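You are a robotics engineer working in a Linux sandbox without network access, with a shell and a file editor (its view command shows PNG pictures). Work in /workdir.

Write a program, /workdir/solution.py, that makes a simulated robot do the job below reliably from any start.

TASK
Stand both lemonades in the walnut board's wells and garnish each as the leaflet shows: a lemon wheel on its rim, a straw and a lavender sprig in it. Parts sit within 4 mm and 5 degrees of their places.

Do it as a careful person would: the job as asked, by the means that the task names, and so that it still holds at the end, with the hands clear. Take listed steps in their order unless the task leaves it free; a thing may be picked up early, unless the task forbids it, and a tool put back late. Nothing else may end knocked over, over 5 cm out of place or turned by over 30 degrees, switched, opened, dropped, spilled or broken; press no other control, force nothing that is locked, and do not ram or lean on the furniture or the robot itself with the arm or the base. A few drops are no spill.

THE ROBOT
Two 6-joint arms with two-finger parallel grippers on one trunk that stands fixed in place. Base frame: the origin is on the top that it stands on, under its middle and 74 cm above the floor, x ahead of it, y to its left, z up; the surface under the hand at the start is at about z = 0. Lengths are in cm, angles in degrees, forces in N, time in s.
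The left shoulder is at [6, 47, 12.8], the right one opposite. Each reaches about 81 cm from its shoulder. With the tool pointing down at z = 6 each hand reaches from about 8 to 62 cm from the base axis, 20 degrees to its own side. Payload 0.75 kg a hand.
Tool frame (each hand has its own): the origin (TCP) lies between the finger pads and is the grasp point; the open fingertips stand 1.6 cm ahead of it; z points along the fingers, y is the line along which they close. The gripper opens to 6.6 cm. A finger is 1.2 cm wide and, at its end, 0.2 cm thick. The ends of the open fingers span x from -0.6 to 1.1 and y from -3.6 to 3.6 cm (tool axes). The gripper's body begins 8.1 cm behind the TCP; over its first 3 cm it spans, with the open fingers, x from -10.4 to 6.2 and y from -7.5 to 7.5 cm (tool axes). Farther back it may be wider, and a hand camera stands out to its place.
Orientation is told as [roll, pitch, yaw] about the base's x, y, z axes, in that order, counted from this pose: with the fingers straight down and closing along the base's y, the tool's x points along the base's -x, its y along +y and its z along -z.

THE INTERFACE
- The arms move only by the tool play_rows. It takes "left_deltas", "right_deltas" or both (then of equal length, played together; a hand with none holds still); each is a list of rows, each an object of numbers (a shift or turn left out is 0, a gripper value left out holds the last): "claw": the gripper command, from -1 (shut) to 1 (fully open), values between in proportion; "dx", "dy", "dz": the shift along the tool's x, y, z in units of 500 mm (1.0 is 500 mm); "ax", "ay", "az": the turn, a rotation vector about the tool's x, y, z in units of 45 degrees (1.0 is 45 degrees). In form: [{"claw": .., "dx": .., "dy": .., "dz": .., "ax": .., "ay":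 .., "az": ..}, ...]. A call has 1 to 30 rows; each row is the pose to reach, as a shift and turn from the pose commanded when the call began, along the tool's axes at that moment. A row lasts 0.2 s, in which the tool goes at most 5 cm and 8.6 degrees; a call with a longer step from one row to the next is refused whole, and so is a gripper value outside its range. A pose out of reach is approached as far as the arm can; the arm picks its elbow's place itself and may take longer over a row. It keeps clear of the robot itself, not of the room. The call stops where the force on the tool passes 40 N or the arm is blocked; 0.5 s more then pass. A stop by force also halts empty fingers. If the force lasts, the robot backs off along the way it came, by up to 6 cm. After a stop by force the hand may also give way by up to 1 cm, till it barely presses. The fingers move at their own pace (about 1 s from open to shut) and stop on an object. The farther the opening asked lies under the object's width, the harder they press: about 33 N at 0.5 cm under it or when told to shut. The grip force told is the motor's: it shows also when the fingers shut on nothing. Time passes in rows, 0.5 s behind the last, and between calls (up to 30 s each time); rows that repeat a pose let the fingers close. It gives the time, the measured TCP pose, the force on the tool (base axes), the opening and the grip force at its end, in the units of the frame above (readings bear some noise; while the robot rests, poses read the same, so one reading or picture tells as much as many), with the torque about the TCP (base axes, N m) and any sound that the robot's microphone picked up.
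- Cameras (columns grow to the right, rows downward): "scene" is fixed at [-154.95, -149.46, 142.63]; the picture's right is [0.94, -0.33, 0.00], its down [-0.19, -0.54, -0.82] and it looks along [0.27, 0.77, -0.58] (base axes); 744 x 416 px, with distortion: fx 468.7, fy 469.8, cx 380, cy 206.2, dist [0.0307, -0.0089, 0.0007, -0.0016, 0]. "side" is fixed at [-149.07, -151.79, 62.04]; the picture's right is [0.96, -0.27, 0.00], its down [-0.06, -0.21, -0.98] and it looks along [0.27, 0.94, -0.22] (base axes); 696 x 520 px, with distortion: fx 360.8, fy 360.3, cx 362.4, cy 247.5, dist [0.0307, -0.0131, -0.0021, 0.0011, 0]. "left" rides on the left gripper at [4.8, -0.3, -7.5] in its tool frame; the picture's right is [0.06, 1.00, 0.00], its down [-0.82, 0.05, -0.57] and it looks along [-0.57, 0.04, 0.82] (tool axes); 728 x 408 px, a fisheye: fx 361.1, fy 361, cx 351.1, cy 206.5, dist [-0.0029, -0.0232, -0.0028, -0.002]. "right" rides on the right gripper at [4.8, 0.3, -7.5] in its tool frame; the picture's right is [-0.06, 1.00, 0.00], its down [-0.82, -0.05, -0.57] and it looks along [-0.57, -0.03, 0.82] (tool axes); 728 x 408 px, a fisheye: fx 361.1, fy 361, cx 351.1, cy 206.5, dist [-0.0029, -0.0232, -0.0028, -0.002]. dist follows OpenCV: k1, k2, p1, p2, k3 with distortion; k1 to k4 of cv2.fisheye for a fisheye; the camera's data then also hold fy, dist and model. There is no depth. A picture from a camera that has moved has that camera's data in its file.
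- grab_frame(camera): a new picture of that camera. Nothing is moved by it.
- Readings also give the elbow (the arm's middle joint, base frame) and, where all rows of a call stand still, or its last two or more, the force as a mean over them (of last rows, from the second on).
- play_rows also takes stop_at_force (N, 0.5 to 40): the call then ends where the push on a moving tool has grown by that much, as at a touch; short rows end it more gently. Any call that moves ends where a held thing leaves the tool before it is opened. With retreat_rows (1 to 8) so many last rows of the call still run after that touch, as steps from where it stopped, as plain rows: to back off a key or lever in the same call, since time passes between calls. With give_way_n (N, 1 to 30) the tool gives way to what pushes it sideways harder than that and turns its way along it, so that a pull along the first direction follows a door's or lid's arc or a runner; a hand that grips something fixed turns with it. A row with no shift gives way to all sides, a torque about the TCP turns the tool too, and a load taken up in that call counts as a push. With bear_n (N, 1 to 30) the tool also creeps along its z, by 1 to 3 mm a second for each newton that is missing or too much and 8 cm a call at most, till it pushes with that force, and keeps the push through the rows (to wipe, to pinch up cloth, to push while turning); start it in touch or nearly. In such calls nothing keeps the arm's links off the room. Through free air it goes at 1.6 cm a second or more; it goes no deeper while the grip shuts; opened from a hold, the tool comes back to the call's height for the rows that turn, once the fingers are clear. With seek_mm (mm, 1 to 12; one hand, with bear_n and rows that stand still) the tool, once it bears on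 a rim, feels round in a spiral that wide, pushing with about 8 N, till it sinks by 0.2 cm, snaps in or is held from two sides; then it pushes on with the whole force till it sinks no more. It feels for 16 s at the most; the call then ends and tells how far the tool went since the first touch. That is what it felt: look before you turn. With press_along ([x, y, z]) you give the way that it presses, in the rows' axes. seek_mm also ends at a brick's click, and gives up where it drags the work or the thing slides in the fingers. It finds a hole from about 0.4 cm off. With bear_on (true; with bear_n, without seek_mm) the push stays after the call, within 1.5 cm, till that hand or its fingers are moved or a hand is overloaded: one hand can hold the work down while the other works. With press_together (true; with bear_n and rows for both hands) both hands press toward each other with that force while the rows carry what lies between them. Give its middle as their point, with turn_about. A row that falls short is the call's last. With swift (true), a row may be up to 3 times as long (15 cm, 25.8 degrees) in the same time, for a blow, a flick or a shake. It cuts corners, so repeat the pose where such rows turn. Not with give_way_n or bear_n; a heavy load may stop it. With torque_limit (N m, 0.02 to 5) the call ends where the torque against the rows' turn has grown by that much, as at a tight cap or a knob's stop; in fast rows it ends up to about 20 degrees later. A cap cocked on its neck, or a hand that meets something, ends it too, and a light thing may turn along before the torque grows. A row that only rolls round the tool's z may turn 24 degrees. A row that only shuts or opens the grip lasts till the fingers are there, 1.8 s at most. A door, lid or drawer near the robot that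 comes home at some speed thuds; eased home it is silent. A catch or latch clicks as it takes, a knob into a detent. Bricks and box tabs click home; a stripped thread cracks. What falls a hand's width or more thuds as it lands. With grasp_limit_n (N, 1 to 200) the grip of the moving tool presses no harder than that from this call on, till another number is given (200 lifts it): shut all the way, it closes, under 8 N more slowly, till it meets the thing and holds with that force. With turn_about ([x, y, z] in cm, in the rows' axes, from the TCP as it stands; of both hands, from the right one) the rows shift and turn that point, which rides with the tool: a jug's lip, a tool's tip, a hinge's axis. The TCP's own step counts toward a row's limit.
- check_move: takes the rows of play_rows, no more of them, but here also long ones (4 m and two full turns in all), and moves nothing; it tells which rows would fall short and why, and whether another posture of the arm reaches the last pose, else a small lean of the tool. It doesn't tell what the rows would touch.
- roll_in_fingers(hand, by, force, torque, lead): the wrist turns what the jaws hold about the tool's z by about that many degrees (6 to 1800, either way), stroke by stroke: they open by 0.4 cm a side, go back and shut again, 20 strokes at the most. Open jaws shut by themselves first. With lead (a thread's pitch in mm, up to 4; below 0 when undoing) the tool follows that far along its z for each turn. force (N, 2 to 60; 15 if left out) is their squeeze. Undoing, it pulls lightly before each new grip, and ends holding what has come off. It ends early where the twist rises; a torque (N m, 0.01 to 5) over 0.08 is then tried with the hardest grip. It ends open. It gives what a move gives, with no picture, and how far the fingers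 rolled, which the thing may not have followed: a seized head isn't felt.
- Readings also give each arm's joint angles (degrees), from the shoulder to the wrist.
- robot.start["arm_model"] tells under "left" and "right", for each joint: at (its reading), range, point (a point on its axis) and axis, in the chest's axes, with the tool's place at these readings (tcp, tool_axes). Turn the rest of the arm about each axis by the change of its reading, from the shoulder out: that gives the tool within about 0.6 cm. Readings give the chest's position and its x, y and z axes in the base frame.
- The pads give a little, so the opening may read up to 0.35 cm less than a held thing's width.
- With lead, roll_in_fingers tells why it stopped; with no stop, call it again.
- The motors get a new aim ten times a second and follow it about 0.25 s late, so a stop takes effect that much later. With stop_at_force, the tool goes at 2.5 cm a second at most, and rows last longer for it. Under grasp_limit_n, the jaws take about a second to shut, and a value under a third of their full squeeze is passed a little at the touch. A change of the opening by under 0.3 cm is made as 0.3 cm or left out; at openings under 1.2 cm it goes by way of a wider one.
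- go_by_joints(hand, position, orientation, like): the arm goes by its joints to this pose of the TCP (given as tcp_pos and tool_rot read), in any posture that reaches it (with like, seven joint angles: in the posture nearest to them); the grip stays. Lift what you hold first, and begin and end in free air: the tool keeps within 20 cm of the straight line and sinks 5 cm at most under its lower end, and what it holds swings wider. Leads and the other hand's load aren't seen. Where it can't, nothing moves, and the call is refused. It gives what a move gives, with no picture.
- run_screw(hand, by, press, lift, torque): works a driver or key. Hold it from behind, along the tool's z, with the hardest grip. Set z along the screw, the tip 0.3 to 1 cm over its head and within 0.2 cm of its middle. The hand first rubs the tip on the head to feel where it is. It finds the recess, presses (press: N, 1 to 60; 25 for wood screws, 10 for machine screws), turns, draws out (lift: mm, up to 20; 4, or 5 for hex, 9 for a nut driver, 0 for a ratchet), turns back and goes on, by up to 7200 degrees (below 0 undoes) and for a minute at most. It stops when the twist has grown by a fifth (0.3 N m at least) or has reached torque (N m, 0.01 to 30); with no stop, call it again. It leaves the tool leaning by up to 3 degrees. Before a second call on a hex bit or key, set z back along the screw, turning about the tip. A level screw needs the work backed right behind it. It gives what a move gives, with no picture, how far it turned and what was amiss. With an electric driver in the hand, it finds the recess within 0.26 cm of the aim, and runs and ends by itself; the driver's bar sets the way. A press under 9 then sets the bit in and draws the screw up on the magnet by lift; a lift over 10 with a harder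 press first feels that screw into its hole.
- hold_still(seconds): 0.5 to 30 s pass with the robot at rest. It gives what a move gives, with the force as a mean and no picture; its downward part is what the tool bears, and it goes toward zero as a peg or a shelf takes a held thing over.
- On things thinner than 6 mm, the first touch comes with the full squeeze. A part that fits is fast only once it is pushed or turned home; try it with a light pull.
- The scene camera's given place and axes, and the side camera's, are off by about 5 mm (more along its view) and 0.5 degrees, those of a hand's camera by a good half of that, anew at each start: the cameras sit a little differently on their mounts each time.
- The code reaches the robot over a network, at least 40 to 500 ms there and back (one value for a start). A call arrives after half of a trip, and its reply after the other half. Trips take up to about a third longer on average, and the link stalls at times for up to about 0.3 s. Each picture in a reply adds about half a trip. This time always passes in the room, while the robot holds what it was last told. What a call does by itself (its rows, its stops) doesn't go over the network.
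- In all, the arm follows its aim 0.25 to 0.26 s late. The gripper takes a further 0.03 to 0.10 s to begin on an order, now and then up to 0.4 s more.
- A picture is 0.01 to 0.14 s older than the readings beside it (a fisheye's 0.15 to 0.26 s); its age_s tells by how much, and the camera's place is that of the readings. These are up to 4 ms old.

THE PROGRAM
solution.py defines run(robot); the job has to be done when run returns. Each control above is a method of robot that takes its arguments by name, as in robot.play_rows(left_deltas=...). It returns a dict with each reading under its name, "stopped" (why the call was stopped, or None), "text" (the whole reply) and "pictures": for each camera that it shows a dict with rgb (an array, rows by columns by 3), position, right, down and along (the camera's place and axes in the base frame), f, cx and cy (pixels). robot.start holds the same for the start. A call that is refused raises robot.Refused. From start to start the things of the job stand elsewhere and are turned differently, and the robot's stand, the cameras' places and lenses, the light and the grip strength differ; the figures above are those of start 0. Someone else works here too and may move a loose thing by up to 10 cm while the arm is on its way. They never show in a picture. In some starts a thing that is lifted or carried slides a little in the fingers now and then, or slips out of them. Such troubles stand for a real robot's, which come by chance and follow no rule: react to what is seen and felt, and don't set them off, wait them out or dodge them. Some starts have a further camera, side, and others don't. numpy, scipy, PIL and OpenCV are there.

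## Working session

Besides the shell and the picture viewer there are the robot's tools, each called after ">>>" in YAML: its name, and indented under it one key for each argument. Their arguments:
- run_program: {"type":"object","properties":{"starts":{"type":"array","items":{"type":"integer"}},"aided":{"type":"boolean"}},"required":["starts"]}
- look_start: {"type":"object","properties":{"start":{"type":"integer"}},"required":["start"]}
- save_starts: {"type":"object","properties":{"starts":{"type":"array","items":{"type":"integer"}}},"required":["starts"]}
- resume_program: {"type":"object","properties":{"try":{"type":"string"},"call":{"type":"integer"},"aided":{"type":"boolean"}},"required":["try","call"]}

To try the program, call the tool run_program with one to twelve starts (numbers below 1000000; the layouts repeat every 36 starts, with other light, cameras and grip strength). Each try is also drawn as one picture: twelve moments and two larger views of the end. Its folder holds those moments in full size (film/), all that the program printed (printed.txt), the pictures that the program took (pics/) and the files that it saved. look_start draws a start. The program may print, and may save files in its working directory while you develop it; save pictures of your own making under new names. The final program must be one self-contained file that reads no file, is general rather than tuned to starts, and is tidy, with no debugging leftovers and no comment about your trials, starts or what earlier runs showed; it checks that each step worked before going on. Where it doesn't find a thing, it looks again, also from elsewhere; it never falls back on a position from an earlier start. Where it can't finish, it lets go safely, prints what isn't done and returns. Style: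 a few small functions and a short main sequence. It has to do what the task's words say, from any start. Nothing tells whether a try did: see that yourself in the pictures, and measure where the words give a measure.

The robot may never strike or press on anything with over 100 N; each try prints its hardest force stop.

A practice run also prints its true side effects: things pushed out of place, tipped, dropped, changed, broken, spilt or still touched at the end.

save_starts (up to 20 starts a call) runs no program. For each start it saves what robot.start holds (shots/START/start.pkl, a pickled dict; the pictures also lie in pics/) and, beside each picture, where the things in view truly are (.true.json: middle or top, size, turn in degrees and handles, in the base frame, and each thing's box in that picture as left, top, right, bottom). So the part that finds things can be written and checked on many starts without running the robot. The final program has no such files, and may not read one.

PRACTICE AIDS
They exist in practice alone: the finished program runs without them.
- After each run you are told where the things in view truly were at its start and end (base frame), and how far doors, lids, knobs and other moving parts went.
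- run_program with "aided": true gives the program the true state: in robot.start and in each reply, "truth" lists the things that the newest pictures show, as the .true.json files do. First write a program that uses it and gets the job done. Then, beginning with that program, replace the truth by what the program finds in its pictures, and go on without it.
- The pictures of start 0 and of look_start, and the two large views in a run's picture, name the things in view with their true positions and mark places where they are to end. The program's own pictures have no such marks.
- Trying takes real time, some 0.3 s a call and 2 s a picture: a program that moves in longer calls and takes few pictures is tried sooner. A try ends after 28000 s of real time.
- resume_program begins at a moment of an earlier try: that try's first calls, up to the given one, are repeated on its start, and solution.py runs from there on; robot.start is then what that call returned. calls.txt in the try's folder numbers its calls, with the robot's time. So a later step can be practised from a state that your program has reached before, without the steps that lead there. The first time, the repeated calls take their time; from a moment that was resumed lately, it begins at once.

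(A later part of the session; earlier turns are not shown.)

```bash
cd /workdir; cat src/d_arm.py src/e_plan.py
```

```text
# ---------------------------------------------------------------- arms

# The hand as balls [x, y, z, radius] in tool axes; the fingers' y is counted from the pad.
FINGER_BALLS = np.array([[0.3, 0.1, 1.1, 0.55], [0.3, 0.4, 0.1, 0.75], [0.2, 0.9, -1.2, 1.0], [0.8, 1.4, -2.7, 1.2],
                         [-0.9, 1.4, -2.7, 1.2], [1.0, 1.6, -4.6, 1.4], [-1.5, 1.6, -4.6, 1.4], [0.6, 2.0, -6.8, 1.8],
                         [-1.5, 2.0, -6.8, 1.8]])
BODY_BALLS = np.array([[-0.4, y, -10.6, 3.0] for y in (-5.2, -1.8, 1.8, 5.2)] + [
    [5.0, 0, -8.3, 1.6], [-8.0, 0, -10.6, 3.0], [-4.5, 0, -11.5, 2.6], [0, 0, -14.5, 4.0], [0, 0, -20, 3.6]])
# Prior spreads of an arm's calibration: six joint offsets, a shift, and a turn of the camera.
CALIBRATION_SPREAD = np.array([1.5, 1.2, 1.2, 3.5, 1.8, 3.5, 0.35, 0.35, 0.25, 0.2, 0.2, 0.2])


class Arm:
    """One arm: where it truly is, what its camera sees, and how to move it against its joints' friction."""

    def __init__(self, robot, hand):
        self.robot, self.hand = robot, hand
        self.calibration, self.slack = np.zeros(12), np.zeros(6)
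        self.held = None  # in tool axes
        self.origin = None  # the poses after and before lifting it
        self.read(robot.start)
        p, R = forward(hand, self.q)[:2]
        self.picture = robot.start["pictures"][hand]
        eye, axes = self.given_eye(self.picture)
        self.given_mount = self.mount = R.T @ (eye - p), R.T @ axes

    @staticmethod
    def given_eye(picture):
        axes = np.array([picture["right"], picture["down"], picture["along"]], float).T
        return np.array(picture["position"], float), Rotation.from_matrix(axes).as_matrix()

    def read(self, reply):
        R = Rotation.from_euler("xyz", reply[self.hand + "_tool_rot"], degrees=True).as_matrix() @ DOWN
        self.q = inverse(self.hand, np.array(reply[self.hand + "_tcp_pos"], float), R)
        self.gap, self.reply = reply[self.hand + "_finger_gap"], reply

    def true_tool(self, q, calibration=None):
        calibration = self.calibration if calibration is None else calibration
        p, R = forward(self.hand, q + calibration[:6])[:2]
        return p + calibration[6:9], R

    def true_mount(self, calibration=None):
        D = turn((self.calibration if calibration is None else calibration)[9:])
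        return 1.6 * Z + D @ (self.mount[0] - 1.6 * Z), D @ self.mount[1]

    @property
    def tool(self):
        return self.true_tool(self.q)

    @property
    def pose(self):
        return pose_of(self.hand, *self.tool)

    def joints(self, poses):
        """The readings at which the tool truly has these poses."""
        return inverse(self.hand, poses[..., :3] - self.calibration[6:9], axes_of(poses)) - self.calibration[:6]

    def view_of(self, picture, gap):
        eye, axes = self.given_eye(picture)
        R = axes @ self.given_mount[1].T
        q = inverse(self.hand, eye - R @ self.given_mount[0], R)
        view = View(picture, self.true_tool(q), self.true_mount(), gap)
        view.q = q
        return view

    def look(self):
        self.wait(0.5)
        return self.view_of(self.robot.grab_frame(camera=self.hand)["pictures"][self.hand], self.gap)

    def wait(self, seconds):
        self.read(self.robot.hold_still(seconds=seconds))

    def balls(self, poses, empty=False):
        """Centres and radii of balls that fill the arm, the hand and its load (or the open hand) at some poses."""
        load, sizes = self.held.balls() if self.held and not empty else (np.zeros((0, 3)), [])
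        local = np.vstack([finger_points(FINGER_BALLS[:, :3], OPEN if empty else self.gap), BODY_BALLS[:, :3], load])
        hand = poses[..., None, :3] + local @ np.swapaxes(axes_of(poses), -1, -2)
        elbow, wrist = forward(self.hand, self.joints(poses))[2:]
        links = [shoulder(self.hand) + t * (elbow - shoulder(self.hand)) for t in (0.8, 1)]
        links += [elbow + t * (wrist - elbow) for t in (0.2, 0.4, 0.6, 0.8)]
        radii = np.r_[np.tile(FINGER_BALLS[:, 3], 2), BODY_BALLS[:, 3], sizes, [3.2] * 6]
        return np.concatenate([hand, np.stack(links, -2)], -2), radii

    def rows(self, joints):
        """The rows that lead from the first of some joint angles through the others."""
        p, R = forward(self.hand, joints)[:2]
        rows = np.c_[(p[1:] - p[0]) @ R[0] / 50, turned_by(R[0].T @ R[1:]) / 45]
        return {self.hand + "_deltas": [dict(zip(("dx", "dy", "dz", "ax", "ay", "az"), row)) for row in rows.tolist()]}

    def can_follow(self, corners):
        """Whether the robot keeps clear of itself on a way."""
        poses = polyline([self.pose, *corners], 1, 2)
        poses = poses[np.unique(np.linspace(0, len(poses) - 1, 31).astype(int))]
        return "meet the robot" not in self.robot.check_move(**self.rows(self.joints(poses)))["text"]

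    def play(self, poses):
        """Play rows through some poses. Each joint is led by its friction's dead band, and eased at the end."""
        slack, last, aims = self.slack, self.q, [self.q + FRICTION * self.slack]
        for q in self.joints(poses):
            slack, last = np.clip(slack + (q - last) / 0.05, -1, 1), q
            aims.append(q + FRICTION * slack)
        aims = np.array(aims + [aims[-1], last])
        elbow, wrist = forward(self.hand, aims)[2:]
        aims[:, 1] -= 0.02 * np.linalg.norm((wrist - shoulder(self.hand))[:, :2], axis=1)
        aims[:, 2] -= 0.017 * np.linalg.norm((wrist - elbow)[:, :2], axis=1)
        self.read(self.robot.play_rows(**self.rows(aims)))
        self.slack = np.clip(0.4 * (last - self.q) / FRICTION, -1, 1)
        if self.held and self.gap < self.held.GAPS[0]:
            name, self.held = self.held.NAME, None
            raise Missing(f"the {name} has slipped out of the fingers")
        if self.reply["stopped"]:
            raise Trouble(f"the {self.hand} arm was stopped: {self.reply['stopped']}")
        if "out of reach" in self.reply["text"] and np.linalg.norm(self.tool[0] - poses[-1, :3]) > 0.5:
            raise Trouble(f"the {self.hand} arm falls short of its aim")

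    def move(self, *corners, step=2.5):
        """Go straight from corner to corner."""
        poses = polyline([self.pose, *corners], step, 2 * step)[1:]
        for part in np.array_split(poses, int(np.ceil(len(poses) / 27))):
            self.play(part)

    def settle(self, goal, within=0.1, lean=0.5, tries=6, step=1.0, run_up=()):
        """Move to a pose and correct, by way of a run-up, till the readings agree with it. Tells if they do."""
        for again in range(tries):
            self.move(*run_up[:again], goal, step=step)
            p, R = self.tool
            miss = turned_by(R @ axes_of(goal).T)
            if np.all(np.abs(p - goal[:3]) < within) and np.hypot(*miss[:2]) < lean and abs(miss[2]) < 0.8:
                return True
        return False

    def grip(self, gap, force=None):
        limit = {"grasp_limit_n": force} if force else {}
        rows = [{"claw": float(np.clip(2 * gap / OPEN - 1, -1, 1))}] * 4
        self.read(self.robot.play_rows(**{self.hand + "_deltas": rows}, **limit))


def polyline(corners, step, turn_step):
    """Poses along straight lines between corners, evenly spaced."""
    poses = [corners[0]]
    for a, b in zip(corners, corners[1:]):
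        n = max(np.linalg.norm((b - a)[:3]) / step, turning(a, b) / turn_step, 1)
        poses += list(np.linspace(a, b, int(np.ceil(n)) + 1)[1:])
    return np.array(poses)


def turning(a, b):
    """An upper bound on the angle through which the tool turns from pose a to pose b."""
    yaw, pitch, tilt = np.moveaxis(np.abs(b - a)[..., 3:], -1, 0)
    lean = np.sin(np.radians(np.maximum(np.abs(a[..., 4]), np.abs(b[..., 4]))))
    return np.sqrt(yaw ** 2 + pitch ** 2 + tilt ** 2 + 2 * yaw * tilt * lean)


def fit_mount(arm, views):
    """Find where the camera sits on the hand, from the open fingers' edges in the mean of some pictures."""
    picture = dict(views[0].picture, rgb=np.mean([view.picture["rgb"] for view in views], 0))
    view = View(picture, (np.zeros(3), np.eye(3)), arm.given_mount, OPEN)
    view.free[:] = 1
    fit = measure([view], [Fingers(np.zeros(3), np.eye(3))], [spread(0.25, 0.3), FIXED], (0.6, 0.3, 0.15, 0.07, 0.04))
    if fit.hits.sum() > 0.6 * fit.shown.sum():
        arm.mount = fit.views[0].p, fit.views[0].R


def sight_board(view, guesses):
    """Measure a view's camera against the board; None if the board is near none of the guesses.

    Gives the guess, and a function that tells how badly a camera pose and a board go with the picture.
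    """
    fits = [measure([view], [guess], [spread(2, 3), FIXED], (2, 1.2, 0.6, 0.3, 0.2)) for guess in guesses]
    fit = max(fits, key=lambda fit: fit.hits.sum() ** 2 / (fit.shown.sum() + 1), default=None)
    if not fit or fit.hits.sum() < max(70, 0.6 * fit.shown.sum()):
        return None
    seen, guess = fit.views[0], fit.things[0]
    eye, axes, lever = seen.p, seen.R, seen.tool[0] - seen.p
    whiten = np.linalg.inv(np.linalg.cholesky(fit.covariance[:6, :6] + np.diag(spread(0.1, 0.2) ** 2)))

    def misfit(p, R, board):
        D = guess.R @ board.R.T @ R @ axes.T
        return whiten @ np.r_[guess.place(board.local(p)) - eye + D @ lever - lever, turned_by(D)]

    return guess, misfit


def calibrate(arms, sightings, board):
    """Fit both arms' calibrations and the board's pose to all sightings (arm, readings, misfit) of the board."""
    def board_at(x):
        return board.moved(np.r_[x[:2], 0, 0, 0, x[2]])

    def misfits(x):
        rows = [x[3:] / np.tile(CALIBRATION_SPREAD, len(arms))]
        for arm, q, misfit in sightings:
            calibration = x[3:].reshape(-1, 12)[arms.index(arm)]
            (p, R), (eye, axes) = arm.true_tool(q, calibration), arm.true_mount(calibration)
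            row = misfit(p + R @ eye, R @ axes, board_at(x))
            rows.append(row / (1 + row @ row / 40) ** 0.25)
        return np.concatenate(rows)

    x = least_squares(misfits, np.concatenate([np.zeros(3)] + [arm.calibration for arm in arms]), max_nfev=12).x
    for arm, calibration in zip(arms, x[3:].reshape(-1, 12)):
        arm.calibration = calibration
    return board_at(x)


# ---------------------------------------------------------------- planning
# An obstacle is a set of upright cylinders, one a row: [x, y, radius, bottom, top].

TABLE = np.array([[0, 0, 300, -50, 0.0]])
MAST = np.array([[0, 0, 5.2, 0, 12]] + [[2.8 - 0.35 * z, 0, 3.2, z, z + 4] for z in range(12, 70, 4)])
ARM_BASES = np.array([[x, y, radius, 0, top] for x, radius, top in ((6, 8, 17.0), (-7, 8, 9)) for y in (47, -47)])
LEAFLET_ZONE = np.array([[131 + 0.7 * z, 0, 100, 0, z + 3] for z in range(0, 25, 4)])
UNSURVEYED = np.array([[0, 0, 300, 0, 23.0]])
EFFORT = np.array([1, 1, 1, 0.15, 0.15, 0.15])  # weights of a pose's parts in the length of a way
RANDOM = np.random.default_rng(1)


def as_obstacle(centres, radii):
    centres, radii = centres.reshape(-1, 3), np.broadcast_to(radii, centres.shape[:-1]).ravel()
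    return np.c_[centres[:, :2], radii, centres[:, 2] - radii, centres[:, 2] + radii]


def distance_to(obstacle, points, far=8.0):
    """How far each point is from an obstacle, up to far; below 0 inside it."""
    flat, (ox, oy, radius, bottom, top) = points.reshape(-1, 3), obstacle.T
    low, high = np.min([ox - radius, oy - radius, bottom], 1) - far, np.max([ox + radius, oy + radius, top], 1) + far
    near = np.flatnonzero(np.all([(flat[:, i] > low[i]) & (flat[:, i] < high[i]) for i in range(3)], 0))
    x, y, z = flat[near].T.astype(np.float32, order="C")
    least, distances = np.full(len(near), far, np.float32), np.full(len(flat), far, np.float32)
    for ox, oy, radius, bottom, top in obstacle.tolist():
        side, over = np.sqrt((x - ox) ** 2 + (y - oy) ** 2) - radius, np.maximum(bottom - z, z - top)
        corner = np.sqrt(np.maximum(side, 0) ** 2 + np.maximum(over, 0) ** 2)
        least = np.minimum(least, corner + np.minimum(np.maximum(side, over), 0))
    distances[near] = least
    return distances.reshape(points.shape[:-1])


def clearance(arm, poses, obstacles, empty=False):
    """How far the arm stays from each obstacle (last axis) at some poses."""
    centres, radii = arm.balls(poses, empty)
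    return np.stack([np.min(distance_to(obstacle, centres) - radii, -1) for obstacle in obstacles], -1)


def joint_room(arm, poses):
    """Degrees to the nearest joint limit."""
    q = arm.joints(poses)
    return np.minimum(q - JOINT_LOW, JOINT_HIGH - q).min(-1)


def effort(a, b):
    return np.linalg.norm((a - b) * EFFORT, axis=-1)


def routes(arm, goal, obstacles):
    """Corners of clear ways to the goal, ever more roundabout. A load leans no more on the way than at its ends."""
    start = arm.pose
    ends = clearance(arm, np.array([start, goal]), obstacles)
    room = min(0, *joint_room(arm, np.array([start, goal]))) - 1.5

    def cost(paths, shyness=0.15):
        run = np.pad(np.cumsum(effort(paths[:, 1:], paths[:, :-1]), 1), ((0, 0), (1, 0)))[..., None]
        needed, wished = (np.minimum(ends[0] + k * run, ends[1] + k * (run[:, -1:] - run)) for k in (0.15, shyness))
        clear = clearance(arm, paths, obstacles)
        strain = np.maximum(room - joint_room(arm, paths), 0).max(1)
        strain += np.abs(np.diff(arm.joints(paths), axis=1)).max((1, 2)) > 90
        tight = np.maximum(np.minimum(wished, 3) - clear, 0).max(2)
        safe = (strain == 0) & np.all(clear > np.minimum(needed - 0.25, 1.2), (1, 2))
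        return run[:, -1, 0] + 30 * tight.max(1) ** 2 + 60 * np.mean(tight, 1) + 20 * strain + 100 * ~safe, safe

    price, safe = cost(polyline([start, goal], 1, 3)[None])
    if safe[0] and price[0] < effort(start, goal) + 3:
        yield [goal]
    stray = np.array([6, 6, 5, 25, 10, 8]) * ([1, 1, 1, 1, 0, 0] if arm.held else 1)
    for boldness, shyness in ((1, 0.15), (1.5, 0.4), (2, 0.8)):
        lifted = np.linspace(start, goal, 3) + np.multiply.outer([0, 4, 8, 13, 18], [0, 0, 1, 0, 0, 0])[:, None]
        elite = np.vstack([lifted, np.linspace(start, goal, 5)[None, 1:4]])
        for scale in np.geomspace(boldness, 0.12, 9):
            noise = RANDOM.normal(size=(100, 3, 6)) * (RANDOM.random((100, 3, 1)) < 0.6)
            vias = np.vstack([elite, elite[RANDOM.integers(len(elite), size=100)] + noise * stray * scale])
            corners = np.concatenate([np.tile(start, (len(vias), 1, 1)), vias, np.tile(goal, (len(vias), 1, 1))], 1)
            paths = np.linspace(corners[:, :-1], corners[:, 1:], 8, endpoint=False, axis=2).reshape(len(vias), -1, 6)
            elite = vias[np.argsort(cost(np.concatenate([paths, corners[:, -1:]], 1), shyness)[0])[:10]]
        for vias in elite:
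            if cost(polyline([start, *vias, goal], 0.8, 3)[None])[1][0]:
                yield [*vias, goal]
                break


def travel(arm, goals, obstacles):
    """Go to the first of some goals to which there is a clear way, and tell which it was.

    A goal is a pose, or a pose followed by others that the arm must be able to go on to from there.
    """
    for i, (goal, *beyond) in enumerate(map(np.atleast_2d, goals)):
        for corners in routes(arm, goal, obstacles):
            if arm.can_follow(corners + beyond):
                arm.move(*corners, step=2.0 if arm.held else 3.0)
                return i
    raise Trouble(f"the {arm.hand} arm has no clear way to where it is needed")


def travel_to_best(arm, poses, scores, obstacles):
    best = np.argsort(-scores)[[rank for rank in (0, 1, 2, 4, 8, 16, 32, 64, 128) if rank < len(scores)]]
    return best[travel(arm, poses[best], obstacles)]


def run_up(arm, goal, obstacles):
    """A clear pose a little above the goal, from which all joints have to slide, so that none sticks short."""
    poses = goal + np.array([[0, 0, up, yaw, 0, 0] for up in (1.5, 2.5) for yaw in (-6, -3, 0, 3, 6)])
    sliding = np.min(np.abs(arm.joints(poses) - arm.joints(goal)) / FRICTION, 1)
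    tight = np.maximum(1.5 - clearance(arm, poses, obstacles), 0).sum(1) + (joint_room(arm, poses) < 0)
    return poses[[np.argmax(sliding - 10 * tight)]]


def vantages(arm, points, distance, obstacles, screens, count=20000):
    """The present pose and random ones, if clear, from which the hand's camera looks toward some points.

    Gives the poses, the camera's places, and which of the points each one shows.
    """
    eye = View(arm.picture, (np.zeros(3), np.eye(3)), arm.true_mount(), arm.gap)
    angles = RANDOM.uniform([-175, -35, -60], [175, 65, 60], (count, 3)) + [-65 * SIDE[arm.hand], 0, 0]
    rays = eye.rays(RANDOM.uniform([0.25, 0.1], [0.75, 0.8], (count, 2)) * eye.size)
    target = eye.p + rays * RANDOM.uniform(*distance, (count, 1))
    offsets = np.einsum("nij,nj->ni", axes_of(np.pad(angles, ((0, 0), (3, 0)))), target)
    poses = np.vstack([arm.pose, np.c_[points.mean(0) - offsets, angles]])
    poses = poses[joint_room(arm, poses) > 2]
    poses = poses[clearance(arm, poses, obstacles).min(-1) > 2.5]
    pixels = eye.pixels((points - poses[:, None, :3]) @ axes_of(poses))
    seen = eye.holds(pixels, 14) & eye.shows(pixels)
    keep = np.argsort(-seen.sum(1), kind="stable")[:900]
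    poses, seen = poses[keep], seen[keep]
    eyes = poses[:, :3] + axes_of(poses) @ eye.p
    sights = np.linspace(eyes[:, None], points + 4 * unit(eyes[:, None] - points), 16)
    for screen in screens:
        seen &= distance_to(screen, sights, 0.1).min(0) > 0
    if not seen.any():
        raise Trouble(f"the {arm.hand} hand has nowhere to look from")
    return poses, eyes, seen
```

```bash
cd /workdir; cat src/f_cell.py src/z_main.py
```

```text
# ---------------------------------------------------------------- the work place

LEFT_WELL, RIGHT_WELL = 0, 1
REGIONS = {"left": ((-14, -12), (46, 48)), "right": ((-14, -48), (48, 12))}  # where each hand's things may stand


class Cell:
    """Both arms and all that is known about the things on the table."""

    def __init__(self, robot):
        self.arms = {hand: Arm(robot, hand) for hand in SIDE}
        self.board, self.stock, self.stands = None, [], []
        self.placed, self.verdicts, self.setbacks = {}, {}, Counter()  # by kind and well

    def other(self, arm):
        return next(other for other in self.arms.values() if other is not arm)

    def screens(self, arm, *ignored):
        """What may stand in the line of sight of an arm's camera."""
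        other, things = self.other(arm), [self.board, *self.stock, *self.placed.values()]
        balls = [other.balls(other.pose)] + [thing.balls() for thing in things if thing and thing not in ignored]
        return [MAST, *self.stands, *(as_obstacle(*each) for each in balls)]

    def obstacles(self, arm, *ignored):
        return [TABLE, ARM_BASES, LEAFLET_ZONE, *self.screens(arm, *ignored)]

    def park(self, arm):
        """Take a hand up and to its own side."""
        side = SIDE[arm.hand]
        travel(arm, [np.array([19, 38 * side, z, -50 * side, 10, 0.0]) for z in (33, 38)], self.obstacles(arm))

    def rise(self, arm):
        """Take a hand straight up over all things, as far as that goes."""
        pose, inward = arm.pose, unit((shoulder(arm.hand) - arm.pose[:3]) * [1, 1, 0])
        goals = [shifted(pose, max(33 - pose[2], 0) * (Z + share * inward)) for share in (0, 0.3, 0.6)]
        try:
            travel(arm, [goal for goal in goals if joint_room(arm, goal) > 0], self.obstacles(arm))
        except Trouble:
            self.park(arm)

    def disturb(self, well):
        """Work at a glass may have toppled what stands in it."""
        for kind in (Straw, Sprig):
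            self.verdicts.pop((kind, well), None)

    def offset(self, well, parts):
        """A shift given as (outward, back, up) at a well."""
        return self.board.R @ (np.array(parts) * [np.sign(Board.WELLS[well, 0]), -1, 1])

    def seat(self, kind, well):
        """A thing of a kind in its place."""
        foot = self.board.place(Board.WELLS[well]) if kind is Glass else self.placed[Glass, well].place(0 * Z)
        return kind(np.r_[foot[:2], Board.FLOOR + kind.GRIP] + self.offset(well, kind.SEAT), self.board.R)


def first_sighting(cell, arm):
    """Look for the board from one high place after another."""
    side = SIDE[arm.hand]
    for pose in ([19, 26, 31, -88, -5, 0], [24, 22, 30, -80, -8, 0], [15, 24, 31, -95, -5, 0], [16, 34, 34, -85, 0, 0]):
        travel(arm, [np.array(pose, float) * [1, side, 1, side, 1, 1]], cell.obstacles(arm) + [UNSURVEYED])
        view = arm.look()
        sighting = sight_board(view, spot_board(view))
        if sighting:
            return view, sighting
    raise Trouble("the board is not to be seen")


def calibrate_arm(cell, arm, sightings, count=9):
    """Photograph the board from postures that differ as much as can be, and fit the arm's errors to that."""
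    view, sighting = first_sighting(cell, arm)
    views = []
    for _ in range(2 * count):
        views.append(view)
        if sighting:
            sightings.append((arm, view.q, sighting[1]))
            fit_mount(arm, views)
            cell.board = calibrate(list(cell.arms.values()), sightings, cell.board or sighting[0])
        if sum(owner is arm for owner, _, _ in sightings) >= count:
            return views
        obstacles = cell.obstacles(arm) + [UNSURVEYED]
        poses, _, seen = vantages(arm, cell.board.place(Board.MARKS), (36, 52), obstacles, cell.screens(arm))
        novelty = np.linalg.norm((arm.joints(poses)[:, None] - [v.q for v in views]) * [2, 1.5, 1, 1, 1, 0.4], axis=-1)
        travel_to_best(arm, poses, novelty.min(1) - 0.3 * effort(arm.pose, poses) + 100 * seen.sum(1), obstacles)
        view = arm.look()
        sighting = sight_board(view, [cell.board] + spot_board(view, 1))
    raise Trouble("the board was seen too seldom to calibrate the arm")


def get_ready(cell):
    """Raise both hands, calibrate both arms and find the things."""
    for arm in cell.arms.values():
        back = 6 * unit((shoulder(arm.hand) - arm.pose[:3])[:2])
        arm.move(np.r_[arm.pose[:2] + back, 30.5, arm.pose[3:]])
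        cell.park(arm)
    sightings, taken = [], []
    for arm in cell.arms.values():
        taken += [(arm, view.picture, view.gap) for view in calibrate_arm(cell, arm, sightings)]
        cell.park(arm)
    views = [arm.view_of(picture, gap) for arm, picture, gap in taken]
    for arm in cell.arms.values():
        survey(cell, arm, views)
        cell.park(arm)


def look_round(cell, arm, views):
    """Take a picture, from above all things, of that part of the arm's side which the views show least."""
    cells = grid(*REGIONS[arm.hand], 5)[1:-1, 1:-1].reshape(-1, 2)
    points = np.c_[cells, RANDOM.uniform(5, 20, len(cells))]
    count = sum(view.shows(view.pixels(points)) * (np.linalg.norm(points - view.p, axis=1) < 50) for view in views)
    obstacles = cell.obstacles(arm) + [UNSURVEYED]
    poses, eyes, seen = vantages(arm, points, (25, 45), obstacles, [], 8000)
    fresh = np.min([np.linalg.norm(eyes - view.p, axis=1) for view in views] + [np.full(len(eyes), 15)], 0)
    travel_to_best(arm, poses, (seen / (1 + count) ** 2).sum(1) * fresh / (60 + effort(arm.pose, poses)), obstacles)
    return arm.look()


def find_stock(cell, kind, views):
    """The things of a kind that wait to be placed, as far as the views show them; and whether these are all."""
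    known = [thing for thing in cell.placed.values() if type(thing) is kind]
    found = []
    for fit in spot(kind, views, *REGIONS[kind.HAND]):
        thing = fit.things[0]
        if quality(fit) > 0.3 and all(np.linalg.norm((thing.p - other.p)[:2]) > 3 for other in known + found):
            found.append(thing)
    return found[:2 - len(known)], len(known + found) >= 2


def survey(cell, arm, views=()):
    """Find the things on an arm's side, with as many new pictures as it takes."""
    views, kinds = list(views), [kind for kind in KINDS if kind.HAND == arm.hand]
    for count in range(1, 11):
        views.append(look_round(cell, arm, views))
        if count >= 3:
            found, complete = zip(*(find_stock(cell, kind, views) for kind in kinds))
            if all(complete):
                break
    cell.stock = [thing for thing in cell.stock if thing.HAND != arm.hand] + sum(found, [])
    cell.stands += [thing.stand()[None] for thing in sum(found, [])]


def find_board(cell, arm):
    """Seek the board anew; what is in place on it goes along with it."""
    obstacles, old = cell.obstacles(arm) + [UNSURVEYED], cell.board
    poses, eyes, seen = vantages(arm, old.place(1.5 * Board.MARKS), (36, 52), obstacles, cell.screens(arm))
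    travel_to_best(arm, poses, 30 * seen.sum(1) - angle_between(eyes - old.p, Z), obstacles)
    view = arm.look()
    fits = [measure([view], [guess], [STRAY, spread((2, 2, 0), (0, 0, 5))], (2, 1.2, 0.6, 0.3, 0.2))
            for guess in [old] + spot_board(view)]
    fit = max(fits, key=quality)
    if quality(fit) > 0.35 and np.abs(np.sort(fit.things[0].place(Board.WELLS) - old.place(Board.WELLS))).max() > 0.5:
        yaw = wrap(bearing(fit.things[0].R[:, 0]), bearing(old.R[:, 0]), 180)
        cell.board = new = Board(fit.things[0].p, about(Z, yaw))
        cell.placed = {key: thing.seen_from(old.p, old.R).carried(new.p, new.R) for key, thing in cell.placed.items()}


def search(cell, arm):
    """Look again for the board, and for an arm's things if it holds none."""
    seeker = cell.other(arm) if arm.held else arm
    cell.rise(seeker)
    find_board(cell, seeker)
    if not arm.held:
        survey(cell, arm)


# ---------------------------------------------------------------- the job

# In the leaflet's order; each arm serves the well that is farther from it first.
PARTS = [(Glass, RIGHT_WELL), (Glass, LEFT_WELL), (Wheel, LEFT_WELL), (Wheel, RIGHT_WELL),
         (Straw, LEFT_WELL), (Straw, RIGHT_WELL), (Sprig, RIGHT_WELL), (Sprig, LEFT_WELL)]
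PATIENCE = 6  # setbacks after which a part is left as it is


def advance(cell, kind, well):
    """Take the next step toward having one part in its place."""
    arm = cell.arms[kind.HAND]
    if (kind, well) in cell.placed and (kind, well) not in cell.verdicts:
        inspect(cell, arm if cell.other(arm).held else cell.other(arm), well)
    elif kind is Straw and (Sprig, well) in cell.placed and not cell.other(arm).held:
        pick(cell, Sprig, well)
    elif not arm.held:
        pick(cell, kind, well)
    elif type(arm.held) is kind and (kind, well) not in cell.placed:
        place(cell, arm, well)
    elif type(arm.held) is kind and (kind, 1 - well) not in cell.placed and (Glass, 1 - well) in cell.placed:
        place(cell, arm, 1 - well)
    else:
        put_back(cell, arm)


def open_parts(cell):
    """The parts that are not known to be in place and can still be worked on."""
    return [(kind, well) for kind, well in PARTS if not cell.verdicts.get((kind, well))
            and cell.setbacks[kind, well] < PATIENCE and (kind is Glass or cell.verdicts.get((Glass, well)))]


def assemble(cell):
    while open_parts(cell):
        kind, well = open_parts(cell)[0]
        try:
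            try:
                advance(cell, kind, well)
            except Missing as trouble:
                print(trouble)
                cell.setbacks[kind, well] += 1
                search(cell, cell.arms[kind.HAND])
        except Trouble as trouble:
            print(trouble)
            cell.setbacks[kind, well] += 1


def work(cell):
    get_ready(cell)
    assemble(cell)
    cell.disturb(RIGHT_WELL)
    assemble(cell)


def run(robot):
    cell = Cell(robot)
    try:
        work(cell)
    except (Trouble, robot.Refused) as trouble:
        print(trouble)
    for arm in cell.arms.values():
        try:
            if arm.held:
                put_back(cell, arm)
            cell.park(arm)
        except (Trouble, robot.Refused) as trouble:
            print(trouble)
    for kind, well in PARTS:
        if not cell.verdicts.get((kind, well)):
            print(f"Not done: the {('left', 'right')[well]} {kind.NAME} is not seen in its place.")
```

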